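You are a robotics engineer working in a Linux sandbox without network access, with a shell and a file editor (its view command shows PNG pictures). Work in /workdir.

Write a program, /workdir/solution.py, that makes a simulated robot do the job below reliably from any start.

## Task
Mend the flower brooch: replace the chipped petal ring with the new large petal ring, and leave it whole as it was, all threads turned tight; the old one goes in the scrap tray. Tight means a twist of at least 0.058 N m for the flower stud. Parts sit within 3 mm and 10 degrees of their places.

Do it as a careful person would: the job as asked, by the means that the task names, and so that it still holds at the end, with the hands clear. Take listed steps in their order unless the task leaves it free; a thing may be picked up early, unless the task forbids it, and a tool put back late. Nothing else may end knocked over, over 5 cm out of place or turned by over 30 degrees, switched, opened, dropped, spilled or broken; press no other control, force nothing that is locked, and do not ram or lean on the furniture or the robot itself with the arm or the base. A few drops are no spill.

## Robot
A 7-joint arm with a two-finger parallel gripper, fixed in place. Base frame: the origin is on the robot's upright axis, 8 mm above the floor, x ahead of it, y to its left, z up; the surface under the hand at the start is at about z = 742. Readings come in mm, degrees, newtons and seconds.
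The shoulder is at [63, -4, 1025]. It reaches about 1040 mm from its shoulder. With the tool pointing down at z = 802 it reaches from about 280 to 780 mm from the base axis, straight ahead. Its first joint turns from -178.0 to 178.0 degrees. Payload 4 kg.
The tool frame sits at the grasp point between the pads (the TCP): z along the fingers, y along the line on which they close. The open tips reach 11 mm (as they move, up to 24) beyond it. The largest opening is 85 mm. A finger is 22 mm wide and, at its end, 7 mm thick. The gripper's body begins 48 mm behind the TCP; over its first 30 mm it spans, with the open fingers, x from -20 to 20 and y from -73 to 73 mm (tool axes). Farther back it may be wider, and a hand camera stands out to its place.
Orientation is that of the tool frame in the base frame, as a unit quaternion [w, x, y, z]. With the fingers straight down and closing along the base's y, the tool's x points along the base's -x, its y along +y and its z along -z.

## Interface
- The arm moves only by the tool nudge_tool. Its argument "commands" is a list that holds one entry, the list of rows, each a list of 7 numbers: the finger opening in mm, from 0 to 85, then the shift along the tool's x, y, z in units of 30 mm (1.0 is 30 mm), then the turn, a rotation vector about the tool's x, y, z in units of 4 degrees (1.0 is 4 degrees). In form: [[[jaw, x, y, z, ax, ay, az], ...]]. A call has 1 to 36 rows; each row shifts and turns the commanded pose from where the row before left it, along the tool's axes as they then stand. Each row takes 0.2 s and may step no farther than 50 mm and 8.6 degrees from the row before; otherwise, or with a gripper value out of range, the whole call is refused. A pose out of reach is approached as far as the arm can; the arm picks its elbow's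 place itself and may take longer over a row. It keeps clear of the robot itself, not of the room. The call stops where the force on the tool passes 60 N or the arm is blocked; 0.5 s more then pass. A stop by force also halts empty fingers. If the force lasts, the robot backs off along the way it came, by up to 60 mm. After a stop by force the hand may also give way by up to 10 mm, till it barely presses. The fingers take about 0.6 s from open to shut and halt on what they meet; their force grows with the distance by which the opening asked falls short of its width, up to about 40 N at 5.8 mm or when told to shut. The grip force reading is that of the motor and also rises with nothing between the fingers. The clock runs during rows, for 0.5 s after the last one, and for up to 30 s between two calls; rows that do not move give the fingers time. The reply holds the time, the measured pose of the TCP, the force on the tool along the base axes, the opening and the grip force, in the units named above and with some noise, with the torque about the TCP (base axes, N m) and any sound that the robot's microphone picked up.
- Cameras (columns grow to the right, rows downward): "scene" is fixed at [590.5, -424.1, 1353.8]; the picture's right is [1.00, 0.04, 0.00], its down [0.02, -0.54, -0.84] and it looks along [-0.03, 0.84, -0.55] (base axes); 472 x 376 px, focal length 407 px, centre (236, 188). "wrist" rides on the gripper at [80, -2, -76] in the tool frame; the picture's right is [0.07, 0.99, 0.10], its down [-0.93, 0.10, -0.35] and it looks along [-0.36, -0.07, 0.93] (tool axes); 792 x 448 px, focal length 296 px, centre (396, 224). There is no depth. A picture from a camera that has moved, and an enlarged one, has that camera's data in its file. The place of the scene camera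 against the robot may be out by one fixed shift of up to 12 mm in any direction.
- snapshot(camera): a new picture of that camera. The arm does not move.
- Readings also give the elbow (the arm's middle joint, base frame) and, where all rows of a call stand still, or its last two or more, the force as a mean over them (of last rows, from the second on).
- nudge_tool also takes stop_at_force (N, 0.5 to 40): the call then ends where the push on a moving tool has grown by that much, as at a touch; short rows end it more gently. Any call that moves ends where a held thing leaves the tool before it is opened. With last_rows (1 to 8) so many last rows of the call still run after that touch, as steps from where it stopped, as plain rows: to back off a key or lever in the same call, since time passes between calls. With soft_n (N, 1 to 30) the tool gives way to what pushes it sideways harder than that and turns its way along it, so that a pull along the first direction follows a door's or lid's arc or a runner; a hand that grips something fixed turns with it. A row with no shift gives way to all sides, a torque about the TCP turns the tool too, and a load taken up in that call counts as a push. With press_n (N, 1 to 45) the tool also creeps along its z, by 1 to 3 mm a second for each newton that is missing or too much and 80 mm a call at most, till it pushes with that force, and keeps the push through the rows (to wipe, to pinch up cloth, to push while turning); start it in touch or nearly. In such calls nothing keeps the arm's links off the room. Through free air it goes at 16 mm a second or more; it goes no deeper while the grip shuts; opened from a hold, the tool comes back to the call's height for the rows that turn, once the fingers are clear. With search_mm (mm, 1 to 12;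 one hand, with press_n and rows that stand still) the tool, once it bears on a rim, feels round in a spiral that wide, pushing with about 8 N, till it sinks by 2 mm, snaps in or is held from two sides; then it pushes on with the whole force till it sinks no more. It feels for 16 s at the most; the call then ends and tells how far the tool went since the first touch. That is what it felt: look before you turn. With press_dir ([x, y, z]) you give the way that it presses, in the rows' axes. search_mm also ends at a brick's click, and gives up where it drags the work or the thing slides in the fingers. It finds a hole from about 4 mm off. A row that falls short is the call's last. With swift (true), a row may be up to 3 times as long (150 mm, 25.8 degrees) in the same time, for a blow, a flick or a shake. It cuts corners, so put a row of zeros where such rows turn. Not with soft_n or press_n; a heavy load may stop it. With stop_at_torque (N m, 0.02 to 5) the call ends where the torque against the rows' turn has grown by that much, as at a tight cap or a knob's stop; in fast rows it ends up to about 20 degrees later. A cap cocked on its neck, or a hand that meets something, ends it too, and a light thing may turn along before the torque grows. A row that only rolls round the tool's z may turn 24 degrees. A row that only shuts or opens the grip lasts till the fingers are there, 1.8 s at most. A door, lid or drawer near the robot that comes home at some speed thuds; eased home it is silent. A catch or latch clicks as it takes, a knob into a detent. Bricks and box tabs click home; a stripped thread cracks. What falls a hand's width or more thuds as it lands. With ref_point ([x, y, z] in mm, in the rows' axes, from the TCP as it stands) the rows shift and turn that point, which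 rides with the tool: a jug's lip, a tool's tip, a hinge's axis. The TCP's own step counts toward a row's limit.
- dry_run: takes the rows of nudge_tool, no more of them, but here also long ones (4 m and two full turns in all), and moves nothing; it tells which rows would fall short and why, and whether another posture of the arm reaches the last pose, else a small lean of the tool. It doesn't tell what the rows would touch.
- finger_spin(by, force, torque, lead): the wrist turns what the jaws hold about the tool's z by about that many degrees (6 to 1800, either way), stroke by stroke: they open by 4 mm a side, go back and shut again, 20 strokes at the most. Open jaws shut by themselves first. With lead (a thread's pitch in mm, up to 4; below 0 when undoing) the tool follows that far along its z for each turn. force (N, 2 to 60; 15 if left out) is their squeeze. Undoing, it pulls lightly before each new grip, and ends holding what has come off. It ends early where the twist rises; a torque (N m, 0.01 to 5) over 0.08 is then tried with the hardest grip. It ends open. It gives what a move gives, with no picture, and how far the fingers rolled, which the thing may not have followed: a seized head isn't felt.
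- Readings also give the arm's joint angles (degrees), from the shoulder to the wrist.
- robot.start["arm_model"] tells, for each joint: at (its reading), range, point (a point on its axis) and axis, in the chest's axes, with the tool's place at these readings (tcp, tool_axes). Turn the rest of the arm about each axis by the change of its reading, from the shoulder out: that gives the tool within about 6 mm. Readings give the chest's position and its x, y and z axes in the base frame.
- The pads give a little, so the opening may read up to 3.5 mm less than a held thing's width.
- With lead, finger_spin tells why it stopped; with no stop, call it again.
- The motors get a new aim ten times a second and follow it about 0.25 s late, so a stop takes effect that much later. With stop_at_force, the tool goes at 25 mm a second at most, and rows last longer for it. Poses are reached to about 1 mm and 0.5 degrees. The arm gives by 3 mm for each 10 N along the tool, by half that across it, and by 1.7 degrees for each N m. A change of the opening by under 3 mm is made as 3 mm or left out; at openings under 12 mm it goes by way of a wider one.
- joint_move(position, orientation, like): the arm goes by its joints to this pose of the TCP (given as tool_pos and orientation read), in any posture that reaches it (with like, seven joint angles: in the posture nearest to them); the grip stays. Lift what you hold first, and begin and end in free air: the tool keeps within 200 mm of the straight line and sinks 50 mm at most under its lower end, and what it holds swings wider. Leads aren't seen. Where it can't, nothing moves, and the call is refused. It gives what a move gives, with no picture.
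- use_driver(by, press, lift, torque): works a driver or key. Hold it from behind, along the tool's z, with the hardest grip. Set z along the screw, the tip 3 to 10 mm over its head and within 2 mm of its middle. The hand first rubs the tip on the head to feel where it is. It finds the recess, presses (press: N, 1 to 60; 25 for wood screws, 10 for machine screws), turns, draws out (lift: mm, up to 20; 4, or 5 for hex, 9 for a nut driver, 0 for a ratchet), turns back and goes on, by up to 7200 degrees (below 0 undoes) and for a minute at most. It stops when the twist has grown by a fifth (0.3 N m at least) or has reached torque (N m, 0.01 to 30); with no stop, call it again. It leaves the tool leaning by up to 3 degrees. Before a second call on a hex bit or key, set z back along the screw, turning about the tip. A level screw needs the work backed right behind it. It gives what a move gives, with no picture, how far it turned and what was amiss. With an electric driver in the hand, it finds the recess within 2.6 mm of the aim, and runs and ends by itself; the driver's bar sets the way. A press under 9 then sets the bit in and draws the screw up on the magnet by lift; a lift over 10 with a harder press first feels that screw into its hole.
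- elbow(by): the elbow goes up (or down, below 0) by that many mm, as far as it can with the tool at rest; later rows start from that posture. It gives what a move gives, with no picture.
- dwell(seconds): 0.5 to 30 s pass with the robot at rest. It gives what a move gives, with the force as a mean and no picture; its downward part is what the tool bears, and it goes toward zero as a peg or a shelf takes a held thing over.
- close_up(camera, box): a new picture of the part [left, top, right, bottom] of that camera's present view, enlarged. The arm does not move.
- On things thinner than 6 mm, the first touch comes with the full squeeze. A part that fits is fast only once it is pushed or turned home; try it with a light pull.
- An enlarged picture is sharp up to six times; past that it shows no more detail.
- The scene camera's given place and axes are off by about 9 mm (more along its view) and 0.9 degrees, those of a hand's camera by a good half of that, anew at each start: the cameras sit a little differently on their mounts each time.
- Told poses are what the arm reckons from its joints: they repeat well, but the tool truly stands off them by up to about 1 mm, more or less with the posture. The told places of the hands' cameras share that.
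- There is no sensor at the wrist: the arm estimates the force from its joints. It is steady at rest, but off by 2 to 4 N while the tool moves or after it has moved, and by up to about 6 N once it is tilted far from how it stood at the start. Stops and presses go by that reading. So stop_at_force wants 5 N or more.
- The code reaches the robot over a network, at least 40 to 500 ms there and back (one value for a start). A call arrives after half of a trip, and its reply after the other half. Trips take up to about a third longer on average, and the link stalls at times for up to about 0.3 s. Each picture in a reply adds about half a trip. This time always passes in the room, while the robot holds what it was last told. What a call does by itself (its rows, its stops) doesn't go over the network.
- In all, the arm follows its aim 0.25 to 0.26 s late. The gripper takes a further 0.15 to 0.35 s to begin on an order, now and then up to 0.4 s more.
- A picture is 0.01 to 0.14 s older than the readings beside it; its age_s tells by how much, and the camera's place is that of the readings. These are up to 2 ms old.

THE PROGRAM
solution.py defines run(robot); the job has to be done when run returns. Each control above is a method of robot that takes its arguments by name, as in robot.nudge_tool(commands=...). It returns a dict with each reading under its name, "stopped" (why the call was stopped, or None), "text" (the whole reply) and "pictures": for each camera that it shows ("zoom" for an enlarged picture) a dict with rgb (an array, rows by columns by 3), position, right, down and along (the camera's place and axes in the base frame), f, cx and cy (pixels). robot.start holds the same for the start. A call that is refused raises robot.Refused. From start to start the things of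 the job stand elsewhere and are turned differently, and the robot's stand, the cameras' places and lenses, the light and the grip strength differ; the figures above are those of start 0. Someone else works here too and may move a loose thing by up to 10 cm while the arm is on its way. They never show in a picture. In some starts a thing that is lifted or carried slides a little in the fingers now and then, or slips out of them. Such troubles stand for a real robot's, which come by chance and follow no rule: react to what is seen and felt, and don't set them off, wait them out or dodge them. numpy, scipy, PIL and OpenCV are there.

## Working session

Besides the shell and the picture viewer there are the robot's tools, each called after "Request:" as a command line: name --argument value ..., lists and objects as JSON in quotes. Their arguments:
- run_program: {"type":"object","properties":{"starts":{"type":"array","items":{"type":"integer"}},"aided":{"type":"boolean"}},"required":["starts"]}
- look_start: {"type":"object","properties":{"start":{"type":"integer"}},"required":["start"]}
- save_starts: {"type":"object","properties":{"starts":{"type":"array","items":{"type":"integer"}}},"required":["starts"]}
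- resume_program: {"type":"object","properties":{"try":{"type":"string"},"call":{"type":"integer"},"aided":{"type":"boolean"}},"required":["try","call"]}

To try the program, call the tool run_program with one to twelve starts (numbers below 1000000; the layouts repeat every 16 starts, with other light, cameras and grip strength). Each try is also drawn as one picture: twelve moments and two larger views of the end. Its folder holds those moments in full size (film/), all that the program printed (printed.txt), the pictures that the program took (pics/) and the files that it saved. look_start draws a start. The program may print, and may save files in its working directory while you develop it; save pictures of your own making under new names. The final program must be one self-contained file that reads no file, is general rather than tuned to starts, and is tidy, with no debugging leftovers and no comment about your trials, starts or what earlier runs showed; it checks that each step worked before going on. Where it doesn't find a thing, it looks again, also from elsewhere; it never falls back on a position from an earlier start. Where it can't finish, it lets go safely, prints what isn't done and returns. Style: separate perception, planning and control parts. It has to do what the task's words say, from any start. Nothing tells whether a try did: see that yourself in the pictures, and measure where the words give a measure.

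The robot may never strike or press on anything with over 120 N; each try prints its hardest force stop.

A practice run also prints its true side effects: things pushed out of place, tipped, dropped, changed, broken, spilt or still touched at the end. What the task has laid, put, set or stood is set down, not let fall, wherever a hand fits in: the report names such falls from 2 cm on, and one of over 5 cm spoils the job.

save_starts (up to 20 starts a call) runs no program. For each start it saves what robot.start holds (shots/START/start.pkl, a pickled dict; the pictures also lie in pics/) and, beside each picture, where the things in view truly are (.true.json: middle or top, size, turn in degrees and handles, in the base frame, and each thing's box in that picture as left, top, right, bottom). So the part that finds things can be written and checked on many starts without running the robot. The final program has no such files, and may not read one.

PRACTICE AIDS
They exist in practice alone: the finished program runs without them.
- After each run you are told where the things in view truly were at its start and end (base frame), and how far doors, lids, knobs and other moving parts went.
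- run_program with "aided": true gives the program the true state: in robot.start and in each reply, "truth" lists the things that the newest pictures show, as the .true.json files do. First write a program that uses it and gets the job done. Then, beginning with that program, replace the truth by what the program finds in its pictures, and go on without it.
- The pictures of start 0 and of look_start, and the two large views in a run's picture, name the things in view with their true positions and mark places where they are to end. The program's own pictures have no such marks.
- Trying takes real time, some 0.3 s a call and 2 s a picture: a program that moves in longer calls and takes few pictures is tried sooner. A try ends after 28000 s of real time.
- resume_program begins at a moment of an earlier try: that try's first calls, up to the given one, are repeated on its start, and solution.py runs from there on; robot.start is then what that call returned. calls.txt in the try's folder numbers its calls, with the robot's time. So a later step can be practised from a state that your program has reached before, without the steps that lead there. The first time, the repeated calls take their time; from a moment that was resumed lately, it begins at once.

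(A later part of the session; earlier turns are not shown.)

View /workdir/pics/scenes.png

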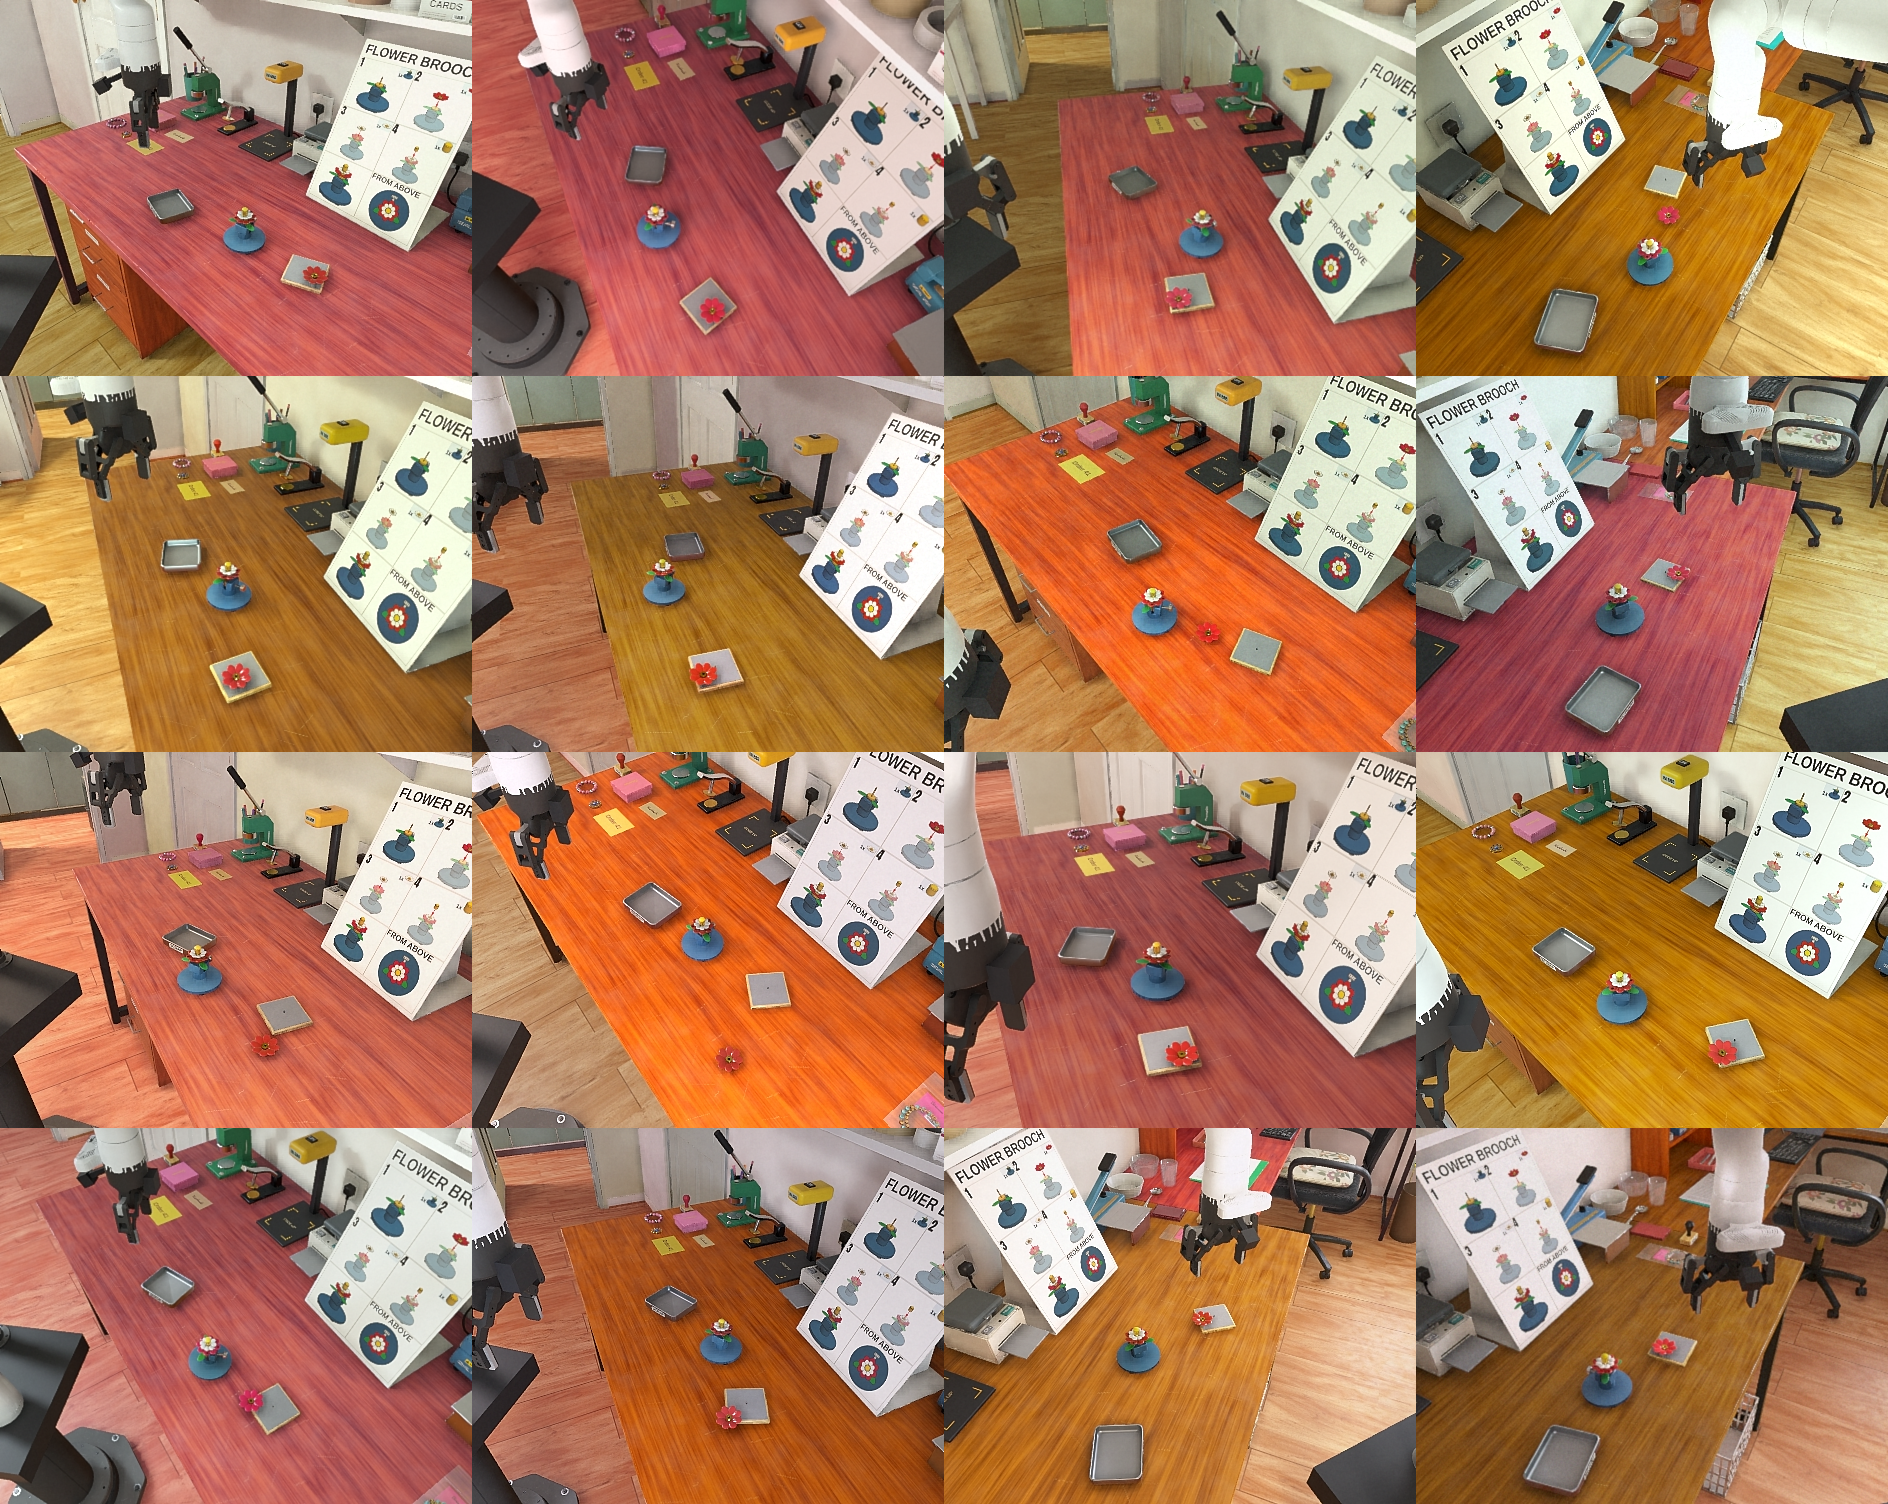

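View /workdir/pics/wrists0.png

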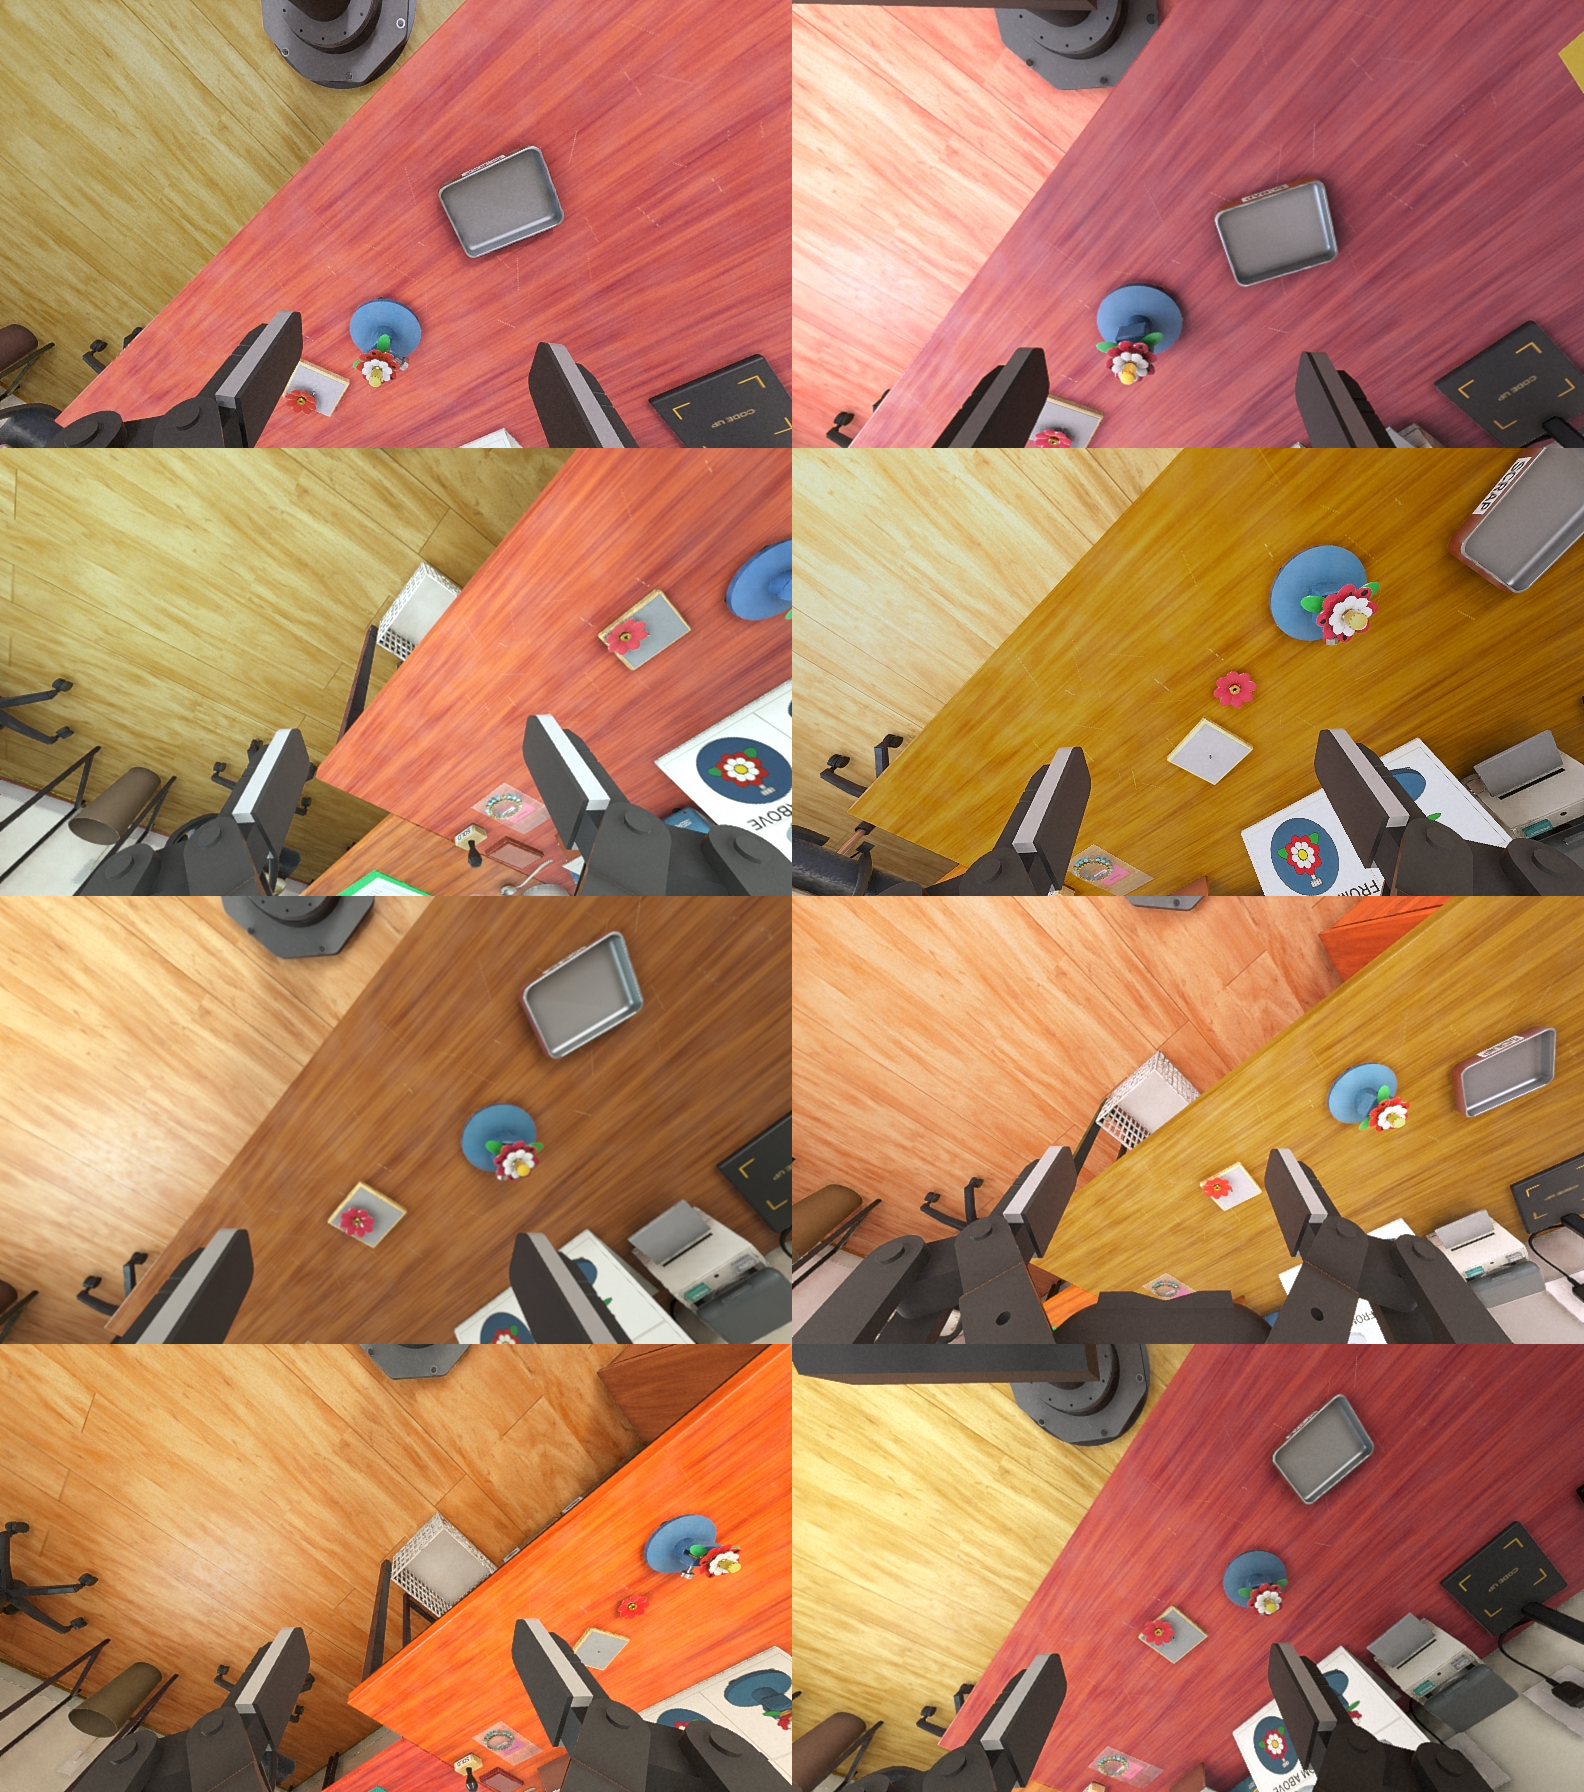

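View /workdir/pics/wrists1.png

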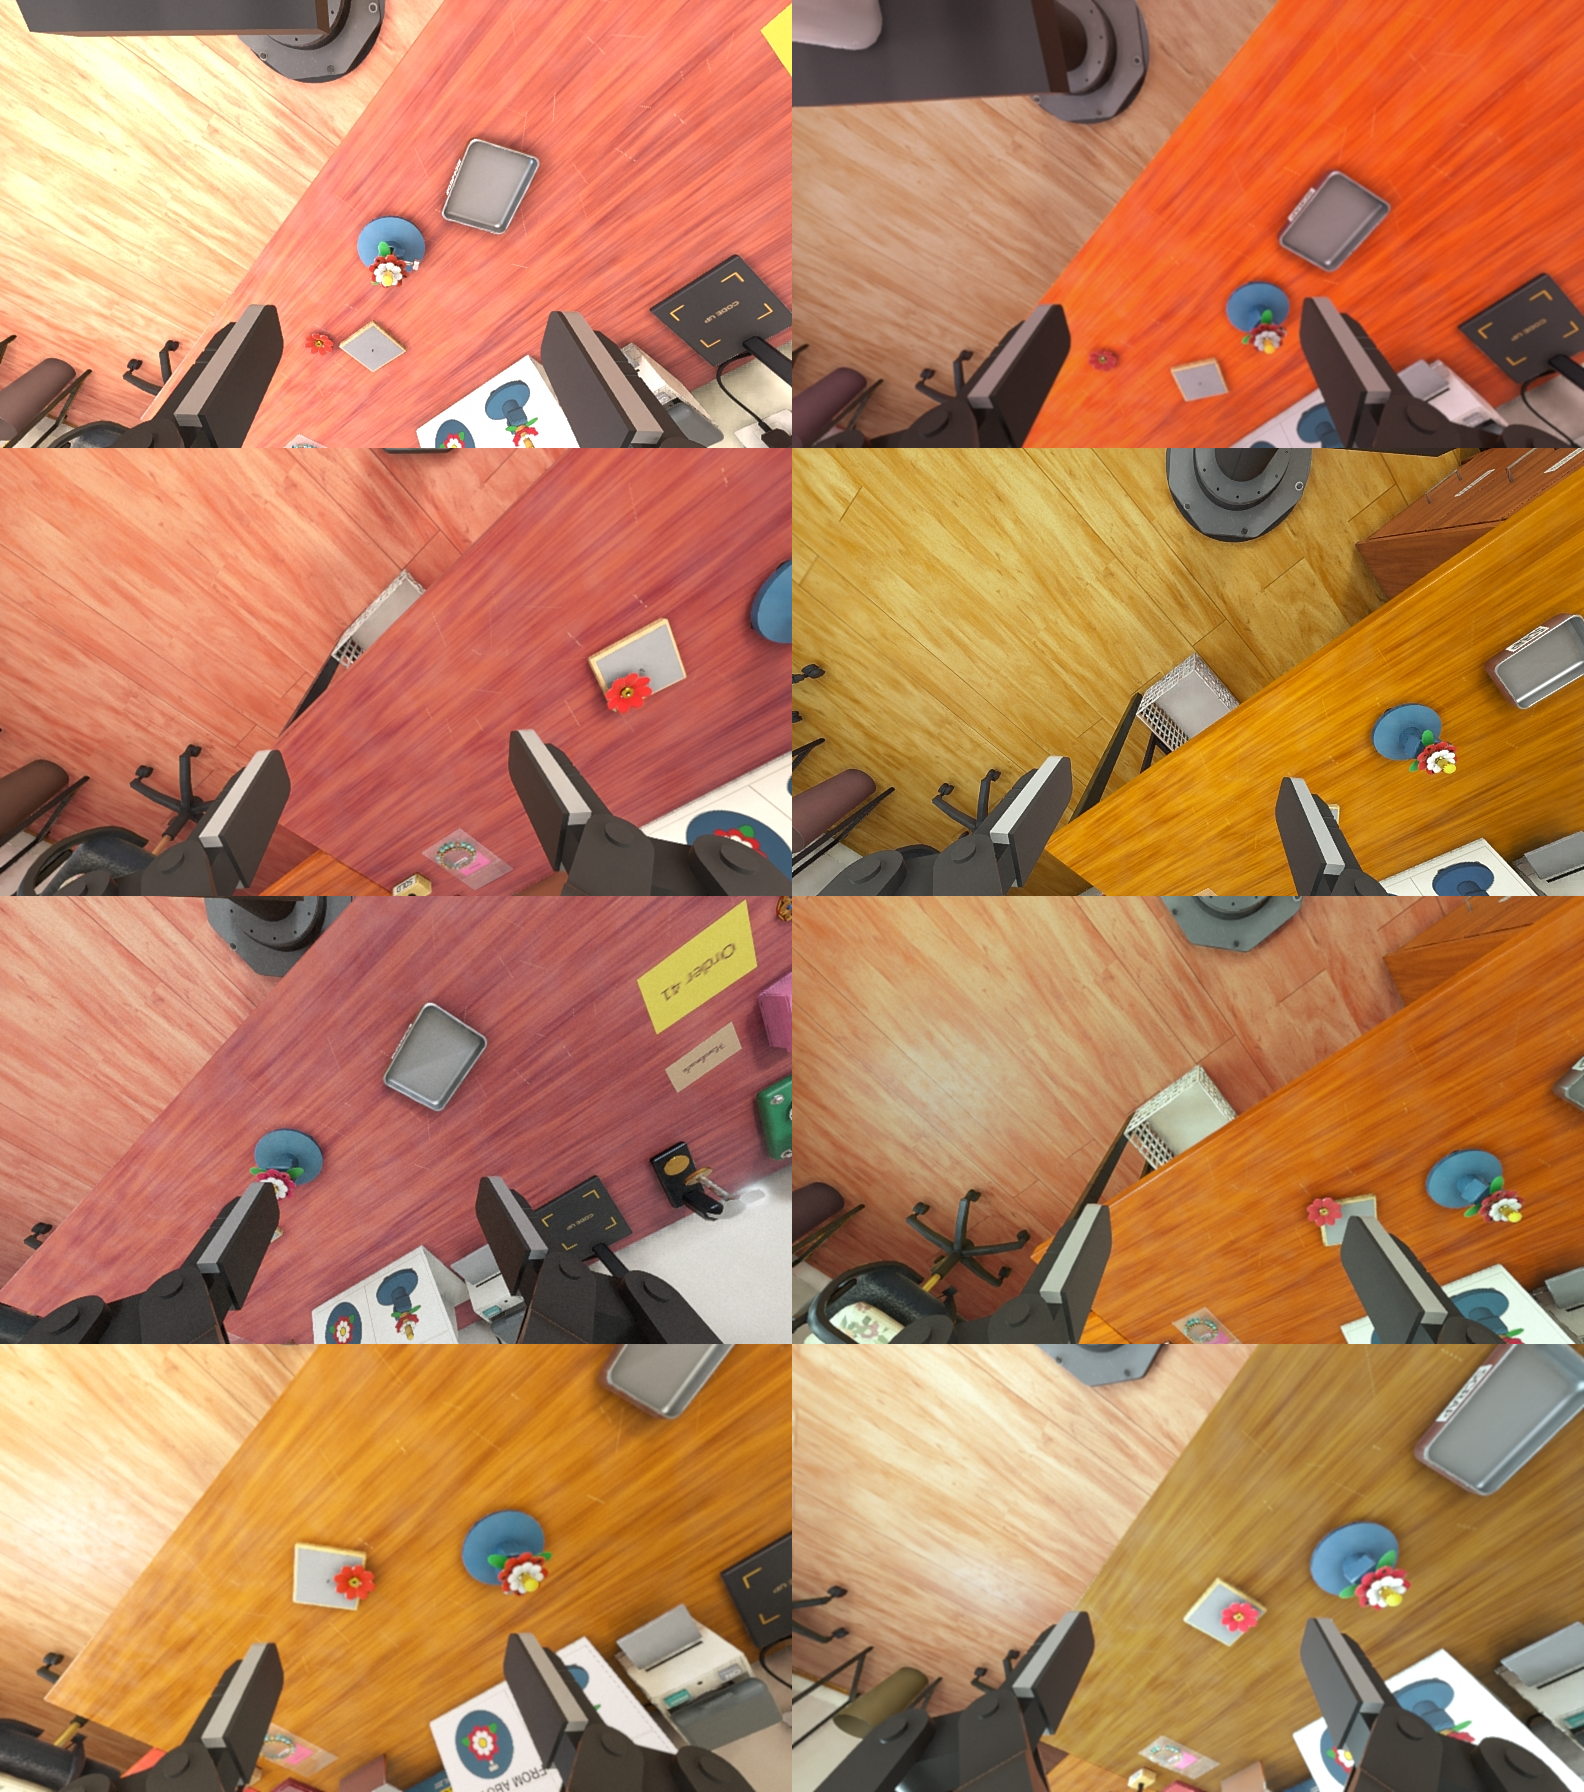

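```bash
cd /workdir; mkdir -p dev; cat > dev/base.py <<'E'
import json, math, pickle
import numpy as np, cv2
from scipy.spatial.transform import Rotation as Rot

def down(yaw, tilt=0.0):
    R0 = np.diag([-1.0, 1.0, -1.0])
    return Rot.from_euler('z', yaw, degrees=True).as_matrix() @ R0 @ Rot.from_euler('y', tilt, degrees=True).as_matrix()

def quat2R(q):
    return Rot.from_quat([q[1], q[2], q[3], q[0]]).as_matrix()

def proj(pic, P):
    d = np.asarray(P, float) - pic['position']
    z = d @ pic['along']
    return np.stack([pic['cx'] + pic['f'] * (d @ pic['right']) / z, pic['cy'] + pic['f'] * (d @ pic['down']) / z], -1)

class Arm:
    def __init__(self, robot):
        self.robot = robot
        self.truth = {}
        self.take(robot.start)
        self.jaw = 85.0 if robot.start['grip_width'] > 84 else robot.start['grip_width']
        self.cp, self.cR = self.p.copy(), self.R.copy()
        self.n = 0
    def take(self, r):
        self.r = r
        if 'tool_pos' in r:
            self.p = np.array(r['tool_pos'], float); self.R = quat2R(r['orientation'])
        t = r.get('truth')
        if t:
            if isinstance(t, dict): t = t.get('things', [])
            for x in t: self.truth[x['name']] = x
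        return r
    def rows(self, p, R, jaw, step=45, turn=8, p0=None, R0=None):
        p0 = self.p if p0 is None else p0; R0 = self.R if R0 is None else R0
        rv = Rot.from_matrix(R0.T @ R).as_rotvec()
        n = max(1, math.ceil(np.linalg.norm(p - p0) / step), math.ceil(np.degrees(np.linalg.norm(rv)) / turn))
        out = []; Rc = R0.copy()
        for i in range(n):
            out.append([float(jaw), *(Rc.T @ (p - p0) / n / 30).tolist(), *(np.degrees(rv) / n / 4).tolist()])
            Rc = Rc @ Rot.from_rotvec(rv / n).as_matrix()
        return out
    def go(self, p, R=None, jaw=None, step=45, settle=1, **kw):
        R = self.R if R is None else R
        if jaw is not None: self.jaw = jaw
        rows = self.rows(np.asarray(p, float), R, self.jaw, step) + [[self.jaw, 0, 0, 0, 0, 0, 0]] * settle
        for i in range(0, len(rows), 36):
            r = self.take(self.robot.nudge_tool(commands=[rows[i:i + 36]], **kw))
            if r['stopped']: break
        print('go', np.round(p, 1), '->', self.p, 'ang', np.round(np.degrees(Rot.from_matrix(R.T @ self.R).as_rotvec()), 2), r['ft_force'], r['grip_width'], r['gripper_force'], r['stopped'], list(r['pictures']))
        return r
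    def zoom(self, P, half, name):
        r = self.take(self.robot.snapshot(camera='wrist'))
        pic = r['pictures']['wrist']
        u, v = proj(pic, P)
        box = [int(u - half), int(v - half), int(u + half), int(v + half)]
        z = self.take(self.robot.close_up(camera='wrist', box=box))
        print(name, box, {k: (v if k != 'rgb' else v.shape) for k, v in z['pictures']['zoom'].items()})
        return z
E
cat dev/base.py > solution.py; cat >> solution.py <<'E'

def run(robot):
    import os
    print(os.getcwd(), os.path.exists('/workdir/dev'))
    a = Arm(robot)
    print(robot.start.get('truth'))
    z = robot.close_up(camera='scene', box=[300, 30, 472, 150]); print(z['text'], z.keys())
    z = robot.close_up(camera='scene', box=[300, 120, 472, 250])
    s = np.array(a.truth['flower stud']['centre']); n = np.array(a.truth['large petal ring']['centre'])
    r = a.go(s + [0, 0, 40], down(0)); print(r['text'])
    a.zoom(s - [0, 0, 10], 90, 'stud')
    a.go(s + [75, 0, 30], down(0))
    a.zoom(s - [0, 0, 10], 90, 'top')
    a.go(s + [10, 0, 25], down(0, 35))
    a.zoom(s - [0, 0, 10], 90, 'side')
    a.go(s + [10, 0, 25], down(0, -35))
    a.zoom(s - [0, 0, 10], 90, 'side2')
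    a.go(s + [0, 0, 80], down(0))
    a.go([n[0], n[1], s[2] + 80], down(0))
    a.go(n + [0, 0, 35], down(0))
    a.zoom(n, 90, 'new')
    a.go(n + [20, 0, 35], down(0, -20))
    a.zoom(n, 90, 'new')
    a.go(n + [0, 75, 35], down(90))
    a.zoom(n, 90, 'new')
    a.zoom(n, 30, 'new')
E
```

```text
(no output)
```

Request:
run_program --starts '[0]' --aided true

```text
start 0: the program ran to its end; ended at 23 s after 27 calls; force stops 0; side effects: none; picture: runs/002_start0/film.png
truly, at the start (base frame, mm): brooch vise middle [583.0, 286.0, 785.0], turned -34.0 degrees; large petal ring middle [731.0, 163.0, 758.0], turned -21.0 degrees; small petal ring middle [583.0, 286.0, 818.0], turned -34.0 degrees; flower stud middle [583.0, 286.0, 830.0], turned -179.0 degrees; chipped petal ring middle [583.0, 286.0, 810.0], turned -34.0 degrees; brooch scrap top [389.0, 403.0, 746.0], turned -59.0 degrees; scrap tray middle [389.0, 403.0, 753.0], turned -59.0 degrees; petal holder middle [716.0, 182.0, 750.0], turned -21.0 degrees
truly, at the end (base frame, mm): brooch vise middle [583.0, 286.0, 785.0], turned -34.0 degrees; large petal ring middle [731.0, 163.0, 758.0], turned -21.0 degrees; small petal ring middle [583.0, 286.0, 818.0], turned -34.0 degrees; flower stud middle [583.0, 286.0, 830.0], turned -179.0 degrees; chipped petal ring middle [583.0, 286.0, 810.0], turned -34.0 degrees; petal holder middle [716.0, 182.0, 750.0], turned -21.0 degrees; leaflet middle [927.0, 444.0, 937.0], turned -46.0 degrees; bracelet sleeve middle [1059.0, 27.0, 749.0], turned -44.0 degrees; scrap tray middle [389.0, 403.0, 753.0], turned -59.0 degrees; label printer middle [787.0, 630.0, 785.0], turned -44.0 degrees
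truly, parts that move: label printer print button slides from 0 (shut) to 2 (open) mm: -0 at the start, -0 to -0 on the way, -0 at the end; label printer power button slides from 0 (shut) to 2 (open) mm: -0 at the start, -0 to -0 on the way, -0 at the end; label printer lid turns from 0 (shut) to 100 (open) degrees: -0 at the start, -0 to -0 on the way, -0 at the end
3525]), 'along': array([ 0.3592, -0.0669, -0.9308]), 'f': 737.3, 'cx': 311.4, 'cy': 477.9, 'age_s': 0.045, 'rgb': (448, 792, 3)}
go [593. 286. 855.] -> [617.5 286.7 856.7] ang [ -0.18 -14.49  -0.18] [-1.2, -0.9, -1.9] 85.2 0.1 None []
side [326, 160, 506, 340] {'position': array([570.5, 283.7, 955.5]), 'right': array([-0.095 ,  0.9935, -0.0626]), 'down': array([0.9954, 0.0954, 0.0026]), 'along': array([ 0.0086, -0.062 , -0.9981]), 'f': 737.3, 'cx': 346.2, 'cy': 159.3, 'age_s': 0.044, 'rgb': (448, 792, 3)}
go [593. 286. 855.] -> [592.7 284.7 855.3] ang [ 0.11  0.2  -0.03] [-0.4, -0.2, -0.4] 85.2 0.0 None []
side2 [330, 167, 510, 347] {'position': array([484.8, 283.1, 872.6]), 'right': array([ 0.0015,  0.9931, -0.1176]), 'down': array([0.5644, 0.0963, 0.8199]), 'along': array([ 0.8256, -0.0676, -0.5603]), 'f': 737.3, 'cx': 336.3, 'cy': 141.9, 'age_s': 0.02, 'rgb': (448, 792, 3)}
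go [583. 286. 910.] -> [583.4 286.  909.9] ang [ 0.11 -0.34  0.  ] [-0.6, -0.1, 0.4] 85.2 0.1 None []
go [731. 163. 910.] -> [730.5 162.7 908.9] ang [-0.11  0.46  0.  ] [-1.9, -0.7, 0.8] 85.2 0.1 None []
go [731. 163. 793.] -> [731.7 163.  793.2] ang [-0.11  0.    0.  ] [-1.0, -0.2, 0.1] 85.2 0.1 None []
new [322, 210, 502, 390] {'position': array([652.7, 161.2, 869.3]), 'right': array([-0.0649,  0.9935, -0.0944]), 'down': array([0.931 , 0.0943, 0.3529]), 'along': array([ 0.3594, -0.065 , -0.9309]), 'f': 737.3, 'cx': 356.2, 'cy': 34.8, 'age_s': 0.04, 'rgb': (448, 792, 3)}
go [751. 163. 793.] -> [751.4 163.3 793.4] ang [ 0.11 -0.17 -0.02] [-0.8, -0.5, -0.8] 85.2 0.1 None []
new [327, 156, 507, 336] {'position': array([651.3, 161.7, 837.1]), 'right': array([-0.0265,  0.9933, -0.1133]), 'down': array([0.7533, 0.0944, 0.6509]), 'along': array([ 0.6571, -0.0681, -0.7507]), 'f': 737.3, 'cx': 343.7, 'cy': 169.2, 'age_s': 0.014, 'rgb': (448, 792, 3)}
go [731. 238. 793.] -> [741.2 199.  792.8] ang [ 8.51 -8.35 46.41] [0.3, -0.9, -0.4] 85.2 0.0 None []
new [286, 132, 466, 312] {'position': array([672.2, 138.1, 852.3]), 'right': array([-0.7041,  0.6863, -0.1819]), 'down': array([0.5283, 0.6775, 0.5117]), 'along': array([ 0.4745,  0.2642, -0.8397]), 'f': 737.3, 'cx': 445.8, 'cy': 229.0, 'age_s': 0.031, 'rgb': (448, 792, 3)}
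new [347, 192, 407, 252] {'position': array([672.3, 138.2, 852.5]), 'right': array([-0.7042,  0.6863, -0.1819]), 'down': array([0.5281, 0.6775, 0.512 ]), 'along': array([ 0.4746,  0.2644, -0.8395]), 'f': 2212.0, 'cx': 537.9, 'cy': 238.9, 'age_s': 0.017, 'rgb': (448, 792, 3)}
```

```bash
cd /workdir/runs/002_start0; ls -R . | head -80; head -c 5000 printed.txt; cat calls.txt | cut -c1-200
```

```text
.:
calls.txt
film
film.png
pics
printed.txt
solution.py

./film:
00_0s.png
01_0s.png
02_7s.png
03_7s.png
04_7s.png
05_13s.png
06_13s.png
07_19s.png
08_19s.png
09_19s.png
10_23s.png
11_23s.png

./pics:
000_scene.json
000_scene.png
000_wrist.json
000_wrist.png
001_zoom.json
001_zoom.png
002_zoom.json
002_zoom.png
004_wrist.json
004_wrist.png
005_zoom.json
005_zoom.png
007_wrist.json
007_wrist.png
008_zoom.json
008_zoom.png
011_wrist.json
011_wrist.png
012_zoom.json
012_zoom.png
014_wrist.json
014_wrist.png
015_zoom.json
015_zoom.png
020_wrist.json
020_wrist.png
021_zoom.json
021_zoom.png
024_wrist.json
024_wrist.png
025_zoom.json
025_zoom.png
027_wrist.json
027_wrist.png
028_zoom.json
028_zoom.png
029_wrist.json
029_wrist.png
030_zoom.json
030_zoom.png
/workdir/runs/002_start0 True
[{'name': 'brooch vise', 'centre': [583.0, 286.0, 785.0], 'size': [98.0, 98.0, 86.0], 'yaw': -34.0, 'tilt': 0, 'foot_top_z': [742.0, 828.0]}, {'name': 'large petal ring', 'centre': [731.0, 163.0, 758.0], 'size': [53.0, 53.0, 10.0], 'yaw': -21.0, 'tilt': 0, 'foot_top_z': [753.0, 763.0]}, {'name': 'small petal ring', 'centre': [583.0, 286.0, 818.0], 'size': [36.0, 36.0, 8.0], 'yaw': -34.0, 'tilt': 0, 'foot_top_z': [814.0, 821.0]}, {'name': 'flower stud', 'centre': [583.0, 286.0, 830.0], 'size': [14.0, 14.0, 16.0], 'yaw': -179.0, 'tilt': 0, 'foot_top_z': [822.0, 838.0]}, {'name': 'chipped petal ring',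 'centre': [583.0, 286.0, 810.0], 'size': [53.0, 53.0, 10.0], 'yaw': -34.0, 'tilt': 0, 'foot_top_z': [805.0, 815.0]}, {'name': 'brooch scrap', 'top': [389.0, 403.0, 746.0], 'size': [102.0, 84.0], 'yaw': -59.0}, {'name': 'scrap tray', 'centre': [389.0, 403.0, 753.0], 'size': [112.0, 93.0, 20.0], 'yaw': -59.0, 'tilt': 0, 'foot_top_z': [742.0, 763.0]}, {'name': 'petal holder', 'centre': [716.0, 182.0, 750.0], 'size': [85.0, 85.0, 16.0], 'yaw': -21.0, 'tilt': 0, 'foot_top_z': [742.0, 758.0]}]
2.74 times; it has an f, cx and cy of its own dict_keys(['stopped', 'text', '2.74 times; it has an f, cx and cy of its own', 'truth', 'pictures'])
go [583. 286. 870.] -> [583.  286.3 869.7] ang [0.11 0.11 0.11] [-1.0, -0.1, 0.9] 85.2 0.0 None []
time: 2.5
tool_pos: [583.0, 286.3, 869.7]
orientation: [-0.001, 0.001, 1.0, -0.001]
ft_force: [-1.0, -0.1, 0.9]
torque: [-0.09, -0.18, 0.1]
grip_width: 85.2
gripper_force: 0.0
joint angles: [26.0, 47.7, -5.3, 66.7, 4.3, 65.8, 148.6]
elbow: [342.1, 131.9, 1308.1]
joints allow a turn about the tool's z of: [360.0, -50.0]
chest position: [0.1, 0.0, 1024.7]
chest axes: [[1.0, -0.0001, 0.0], [0.0001, 1.0, 0.0], [0.0, 0.0, 1.0]]
stud [322, 193, 502, 373] {'position': array([504.3, 284.6, 945. ]), 'right': array([-0.0641,  0.9933, -0.0962]), 'down': array([0.931 , 0.0942, 0.3525]), 'along': array([ 0.3592, -0.067 , -0.9309]), 'f': 737.3, 'cx': 356.2, 'cy': 77.2, 'age_s': 0.037, 'rgb': (448, 792, 3)}
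go [658. 286. 860.] -> [658.4 285.9 860.5] ang [0.   0.11 0.  ] [-2.7, 0.0, 0.6] 85.2 0.1 None []
top [340, 32, 520, 212] {'position': array([579.3, 284.2, 936.1]), 'right': array([-0.0641,  0.9933, -0.096 ]), 'down': array([0.931 , 0.0941, 0.3525]), 'along': array([ 0.3592, -0.0669, -0.9308]), 'f': 737.3, 'cx': 311.4, 'cy': 477.9, 'age_s': 0.045, 'rgb': (448, 792, 3)}
go [593. 286. 855.] -> [617.5 286.7 856.7] ang [ -0.18 -14.49  -0.18] [-1.2, -0.9, -1.9] 85.2 0.1 None []
side [326, 160, 506, 340] {'position': array([570.5, 283.7, 955.5]), 'right': array([-0.095 ,  0.9935, -0.0626]), 'down': array([0.9954, 0.0954, 0.0026]), 'along': array([ 0.0086, -0.062 , -0.9981]), 'f': 737.3, 'cx': 346.2, 'cy': 159.3, 'age_s': 0.044, 'rgb': (448, 792, 3)}
go [593. 286. 855.] -> [592.7 284.7 855.3] ang [ 0.11  0.2  -0.03] [-0.4, -0.2, -0.4] 85.2 0.0 None []
side2 [330, 167, 510, 347] {'position': array([484.8, 283.1, 872.6]), 'right': array([ 0.0015,  0.9931, -0.1176]), 'down': array([0.5644, 0.0963, 0.8199]), 'along': array([ 0.8256, -0.0676, -0.5603]), 'f': 737.3, 'cx': 336.3, 'cy': 141.9, 'age_s': 0.02, 'rgb': (448, 792, 3)}
go [583. 286. 910.] -> [583.4 286.  909.9] ang [ 0.11 -0.34  0.  ] [-0.6, -0.1, 0.4] 85.2 0.1 None []
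go [731. 163. 910.] -> [730.5 162.7 908.9] ang [-0.11  0.46  0.  ] [-1.9, -0.7, 0.8] 85.2 0.1 None []
go [731. 163. 793.] -> [731.7 163.  793.2] ang [-0.11  0.    0.  ] [-1.0, -0.2, 0.1] 85.2 0.1 None []
new [322, 210, 502, 390] {'position': array([652.7, 161.2, 869.3]), 'right': array([-0.0649,  0.9935, -0.0944]), 'down': array([0.931 , 0.0943, 0.3529]), 'along': array([ 0.3594, -0.065 , -0.9309]), 'f': 737.3, 'cx': 356.2, 'cy': 34.8, 'age_s': 0.04, 'rgb': (448, 792, 3)}
go [751. 163. 793.] -> [751.4 163.3 793.4] ang [ 0.11 -0.17 -0.02] [-0.8, -0.5, -0.8] 85.2 0.1 None []
new [327, 156, 507, 336] {'position': array([651.3, 161.7, 837.1]), 'right': array([-0.0265,  0.9933, -0.1133]), 'down': array([0.7533, 0.0944, 0.6509]), 'along': array([ 0.6571, -0.0681, -0.7507]), 'f': 737.3, 'cx': 343.7, 'cy': 169.2, 'age_s': 0.014, 'rgb': (448, 792, 3)}
go [731. 238. 793.] -> [741.2 199.  792.8] ang [ 8.51 -8.35 46.41] [0.3, -0.9, -0.4] 85.2 0.0 None []
new [286, 132, 466, 312] {'position': array([672.2, 138.1, 852.3]), 'right': array([-0.7041,  0.6863, -0.1819]), 'down': array([0.5283, 0.6775, 0.5117]), 'along': array([ 0.4745,  0.2642, -0.8397]), 'f': 737.3, 'cx': 445.8, 'cy': 229.0, 'age_s': 0.031, 'rgb': (448, 792, 3)}
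new [347, 192, 407, 252] {'position': array([672.3, 138.2, 852.5]), 'right': array([-0.7042,  0.6863, -0.1819]), 'down': array([0.5281, 0.6775, 0.512 ]), 'along': array([ 0.4746,  0.2644, -0.8395]), 'f': 2212.0, 'cx': 537.9, 'cy': 238.9, 'age_s': 0.017, 'rgb': (448, 792, 3)}
1 0.1 s close_up
2 0.3 s close_up
3 2.5 s nudge_tool
4 2.7 s snapshot
5 2.9 s close_up
6 4.3 s nudge_tool
7 4.4 s snapshot
8 4.7 s close_up
9 7.2 s nudge_tool
10 7.4 s snapshot
11 7.6 s close_up
12 10.8 s nudge_tool
13 11.0 s snapshot
14 11.3 s close_up
15 13.3 s nudge_tool
16 15.2 s nudge_tool
17 16.8 s nudge_tool
18 17.0 s snapshot
19 17.2 s close_up
20 18.9 s nudge_tool
21 19.1 s snapshot
22 19.3 s close_up
23 22.4 s nudge_tool
24 22.5 s snapshot
25 22.8 s close_up
26 23.0 s snapshot
27 23.3 s close_up
```

```bash
cd /workdir; cat > dev/mont.py <<'E'
import sys
from PIL import Image, ImageDraw
out=sys.argv[1]; nc=int(sys.argv[2]); sc=float(sys.argv[3]); fs=sys.argv[4:]
ims=[Image.open(f).convert('RGB') for f in fs]
ims=[i.resize((int(i.width*sc),int(i.height*sc)),Image.LANCZOS) for i in ims]
w=max(i.width for i in ims);h=max(i.height for i in ims)
M=Image.new('RGB',(w*nc,h*((len(ims)+nc-1)//nc)))
for k,i in enumerate(ims):
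    ImageDraw.Draw(i).text((2,2),fs[k].replace('runs/','').replace('pics/',''),fill=(0,255,255))
    M.paste(i,(k%nc*w,k//nc*h))
M.save(out)
E
cd runs/002_start0/pics; python3 /workdir/dev/mont.py /workdir/pics/m.png 2 1 00[1258]_zoom.png 01*_zoom.png 02*zoom.png 03*zoom.png
```

```text
(no output)
```

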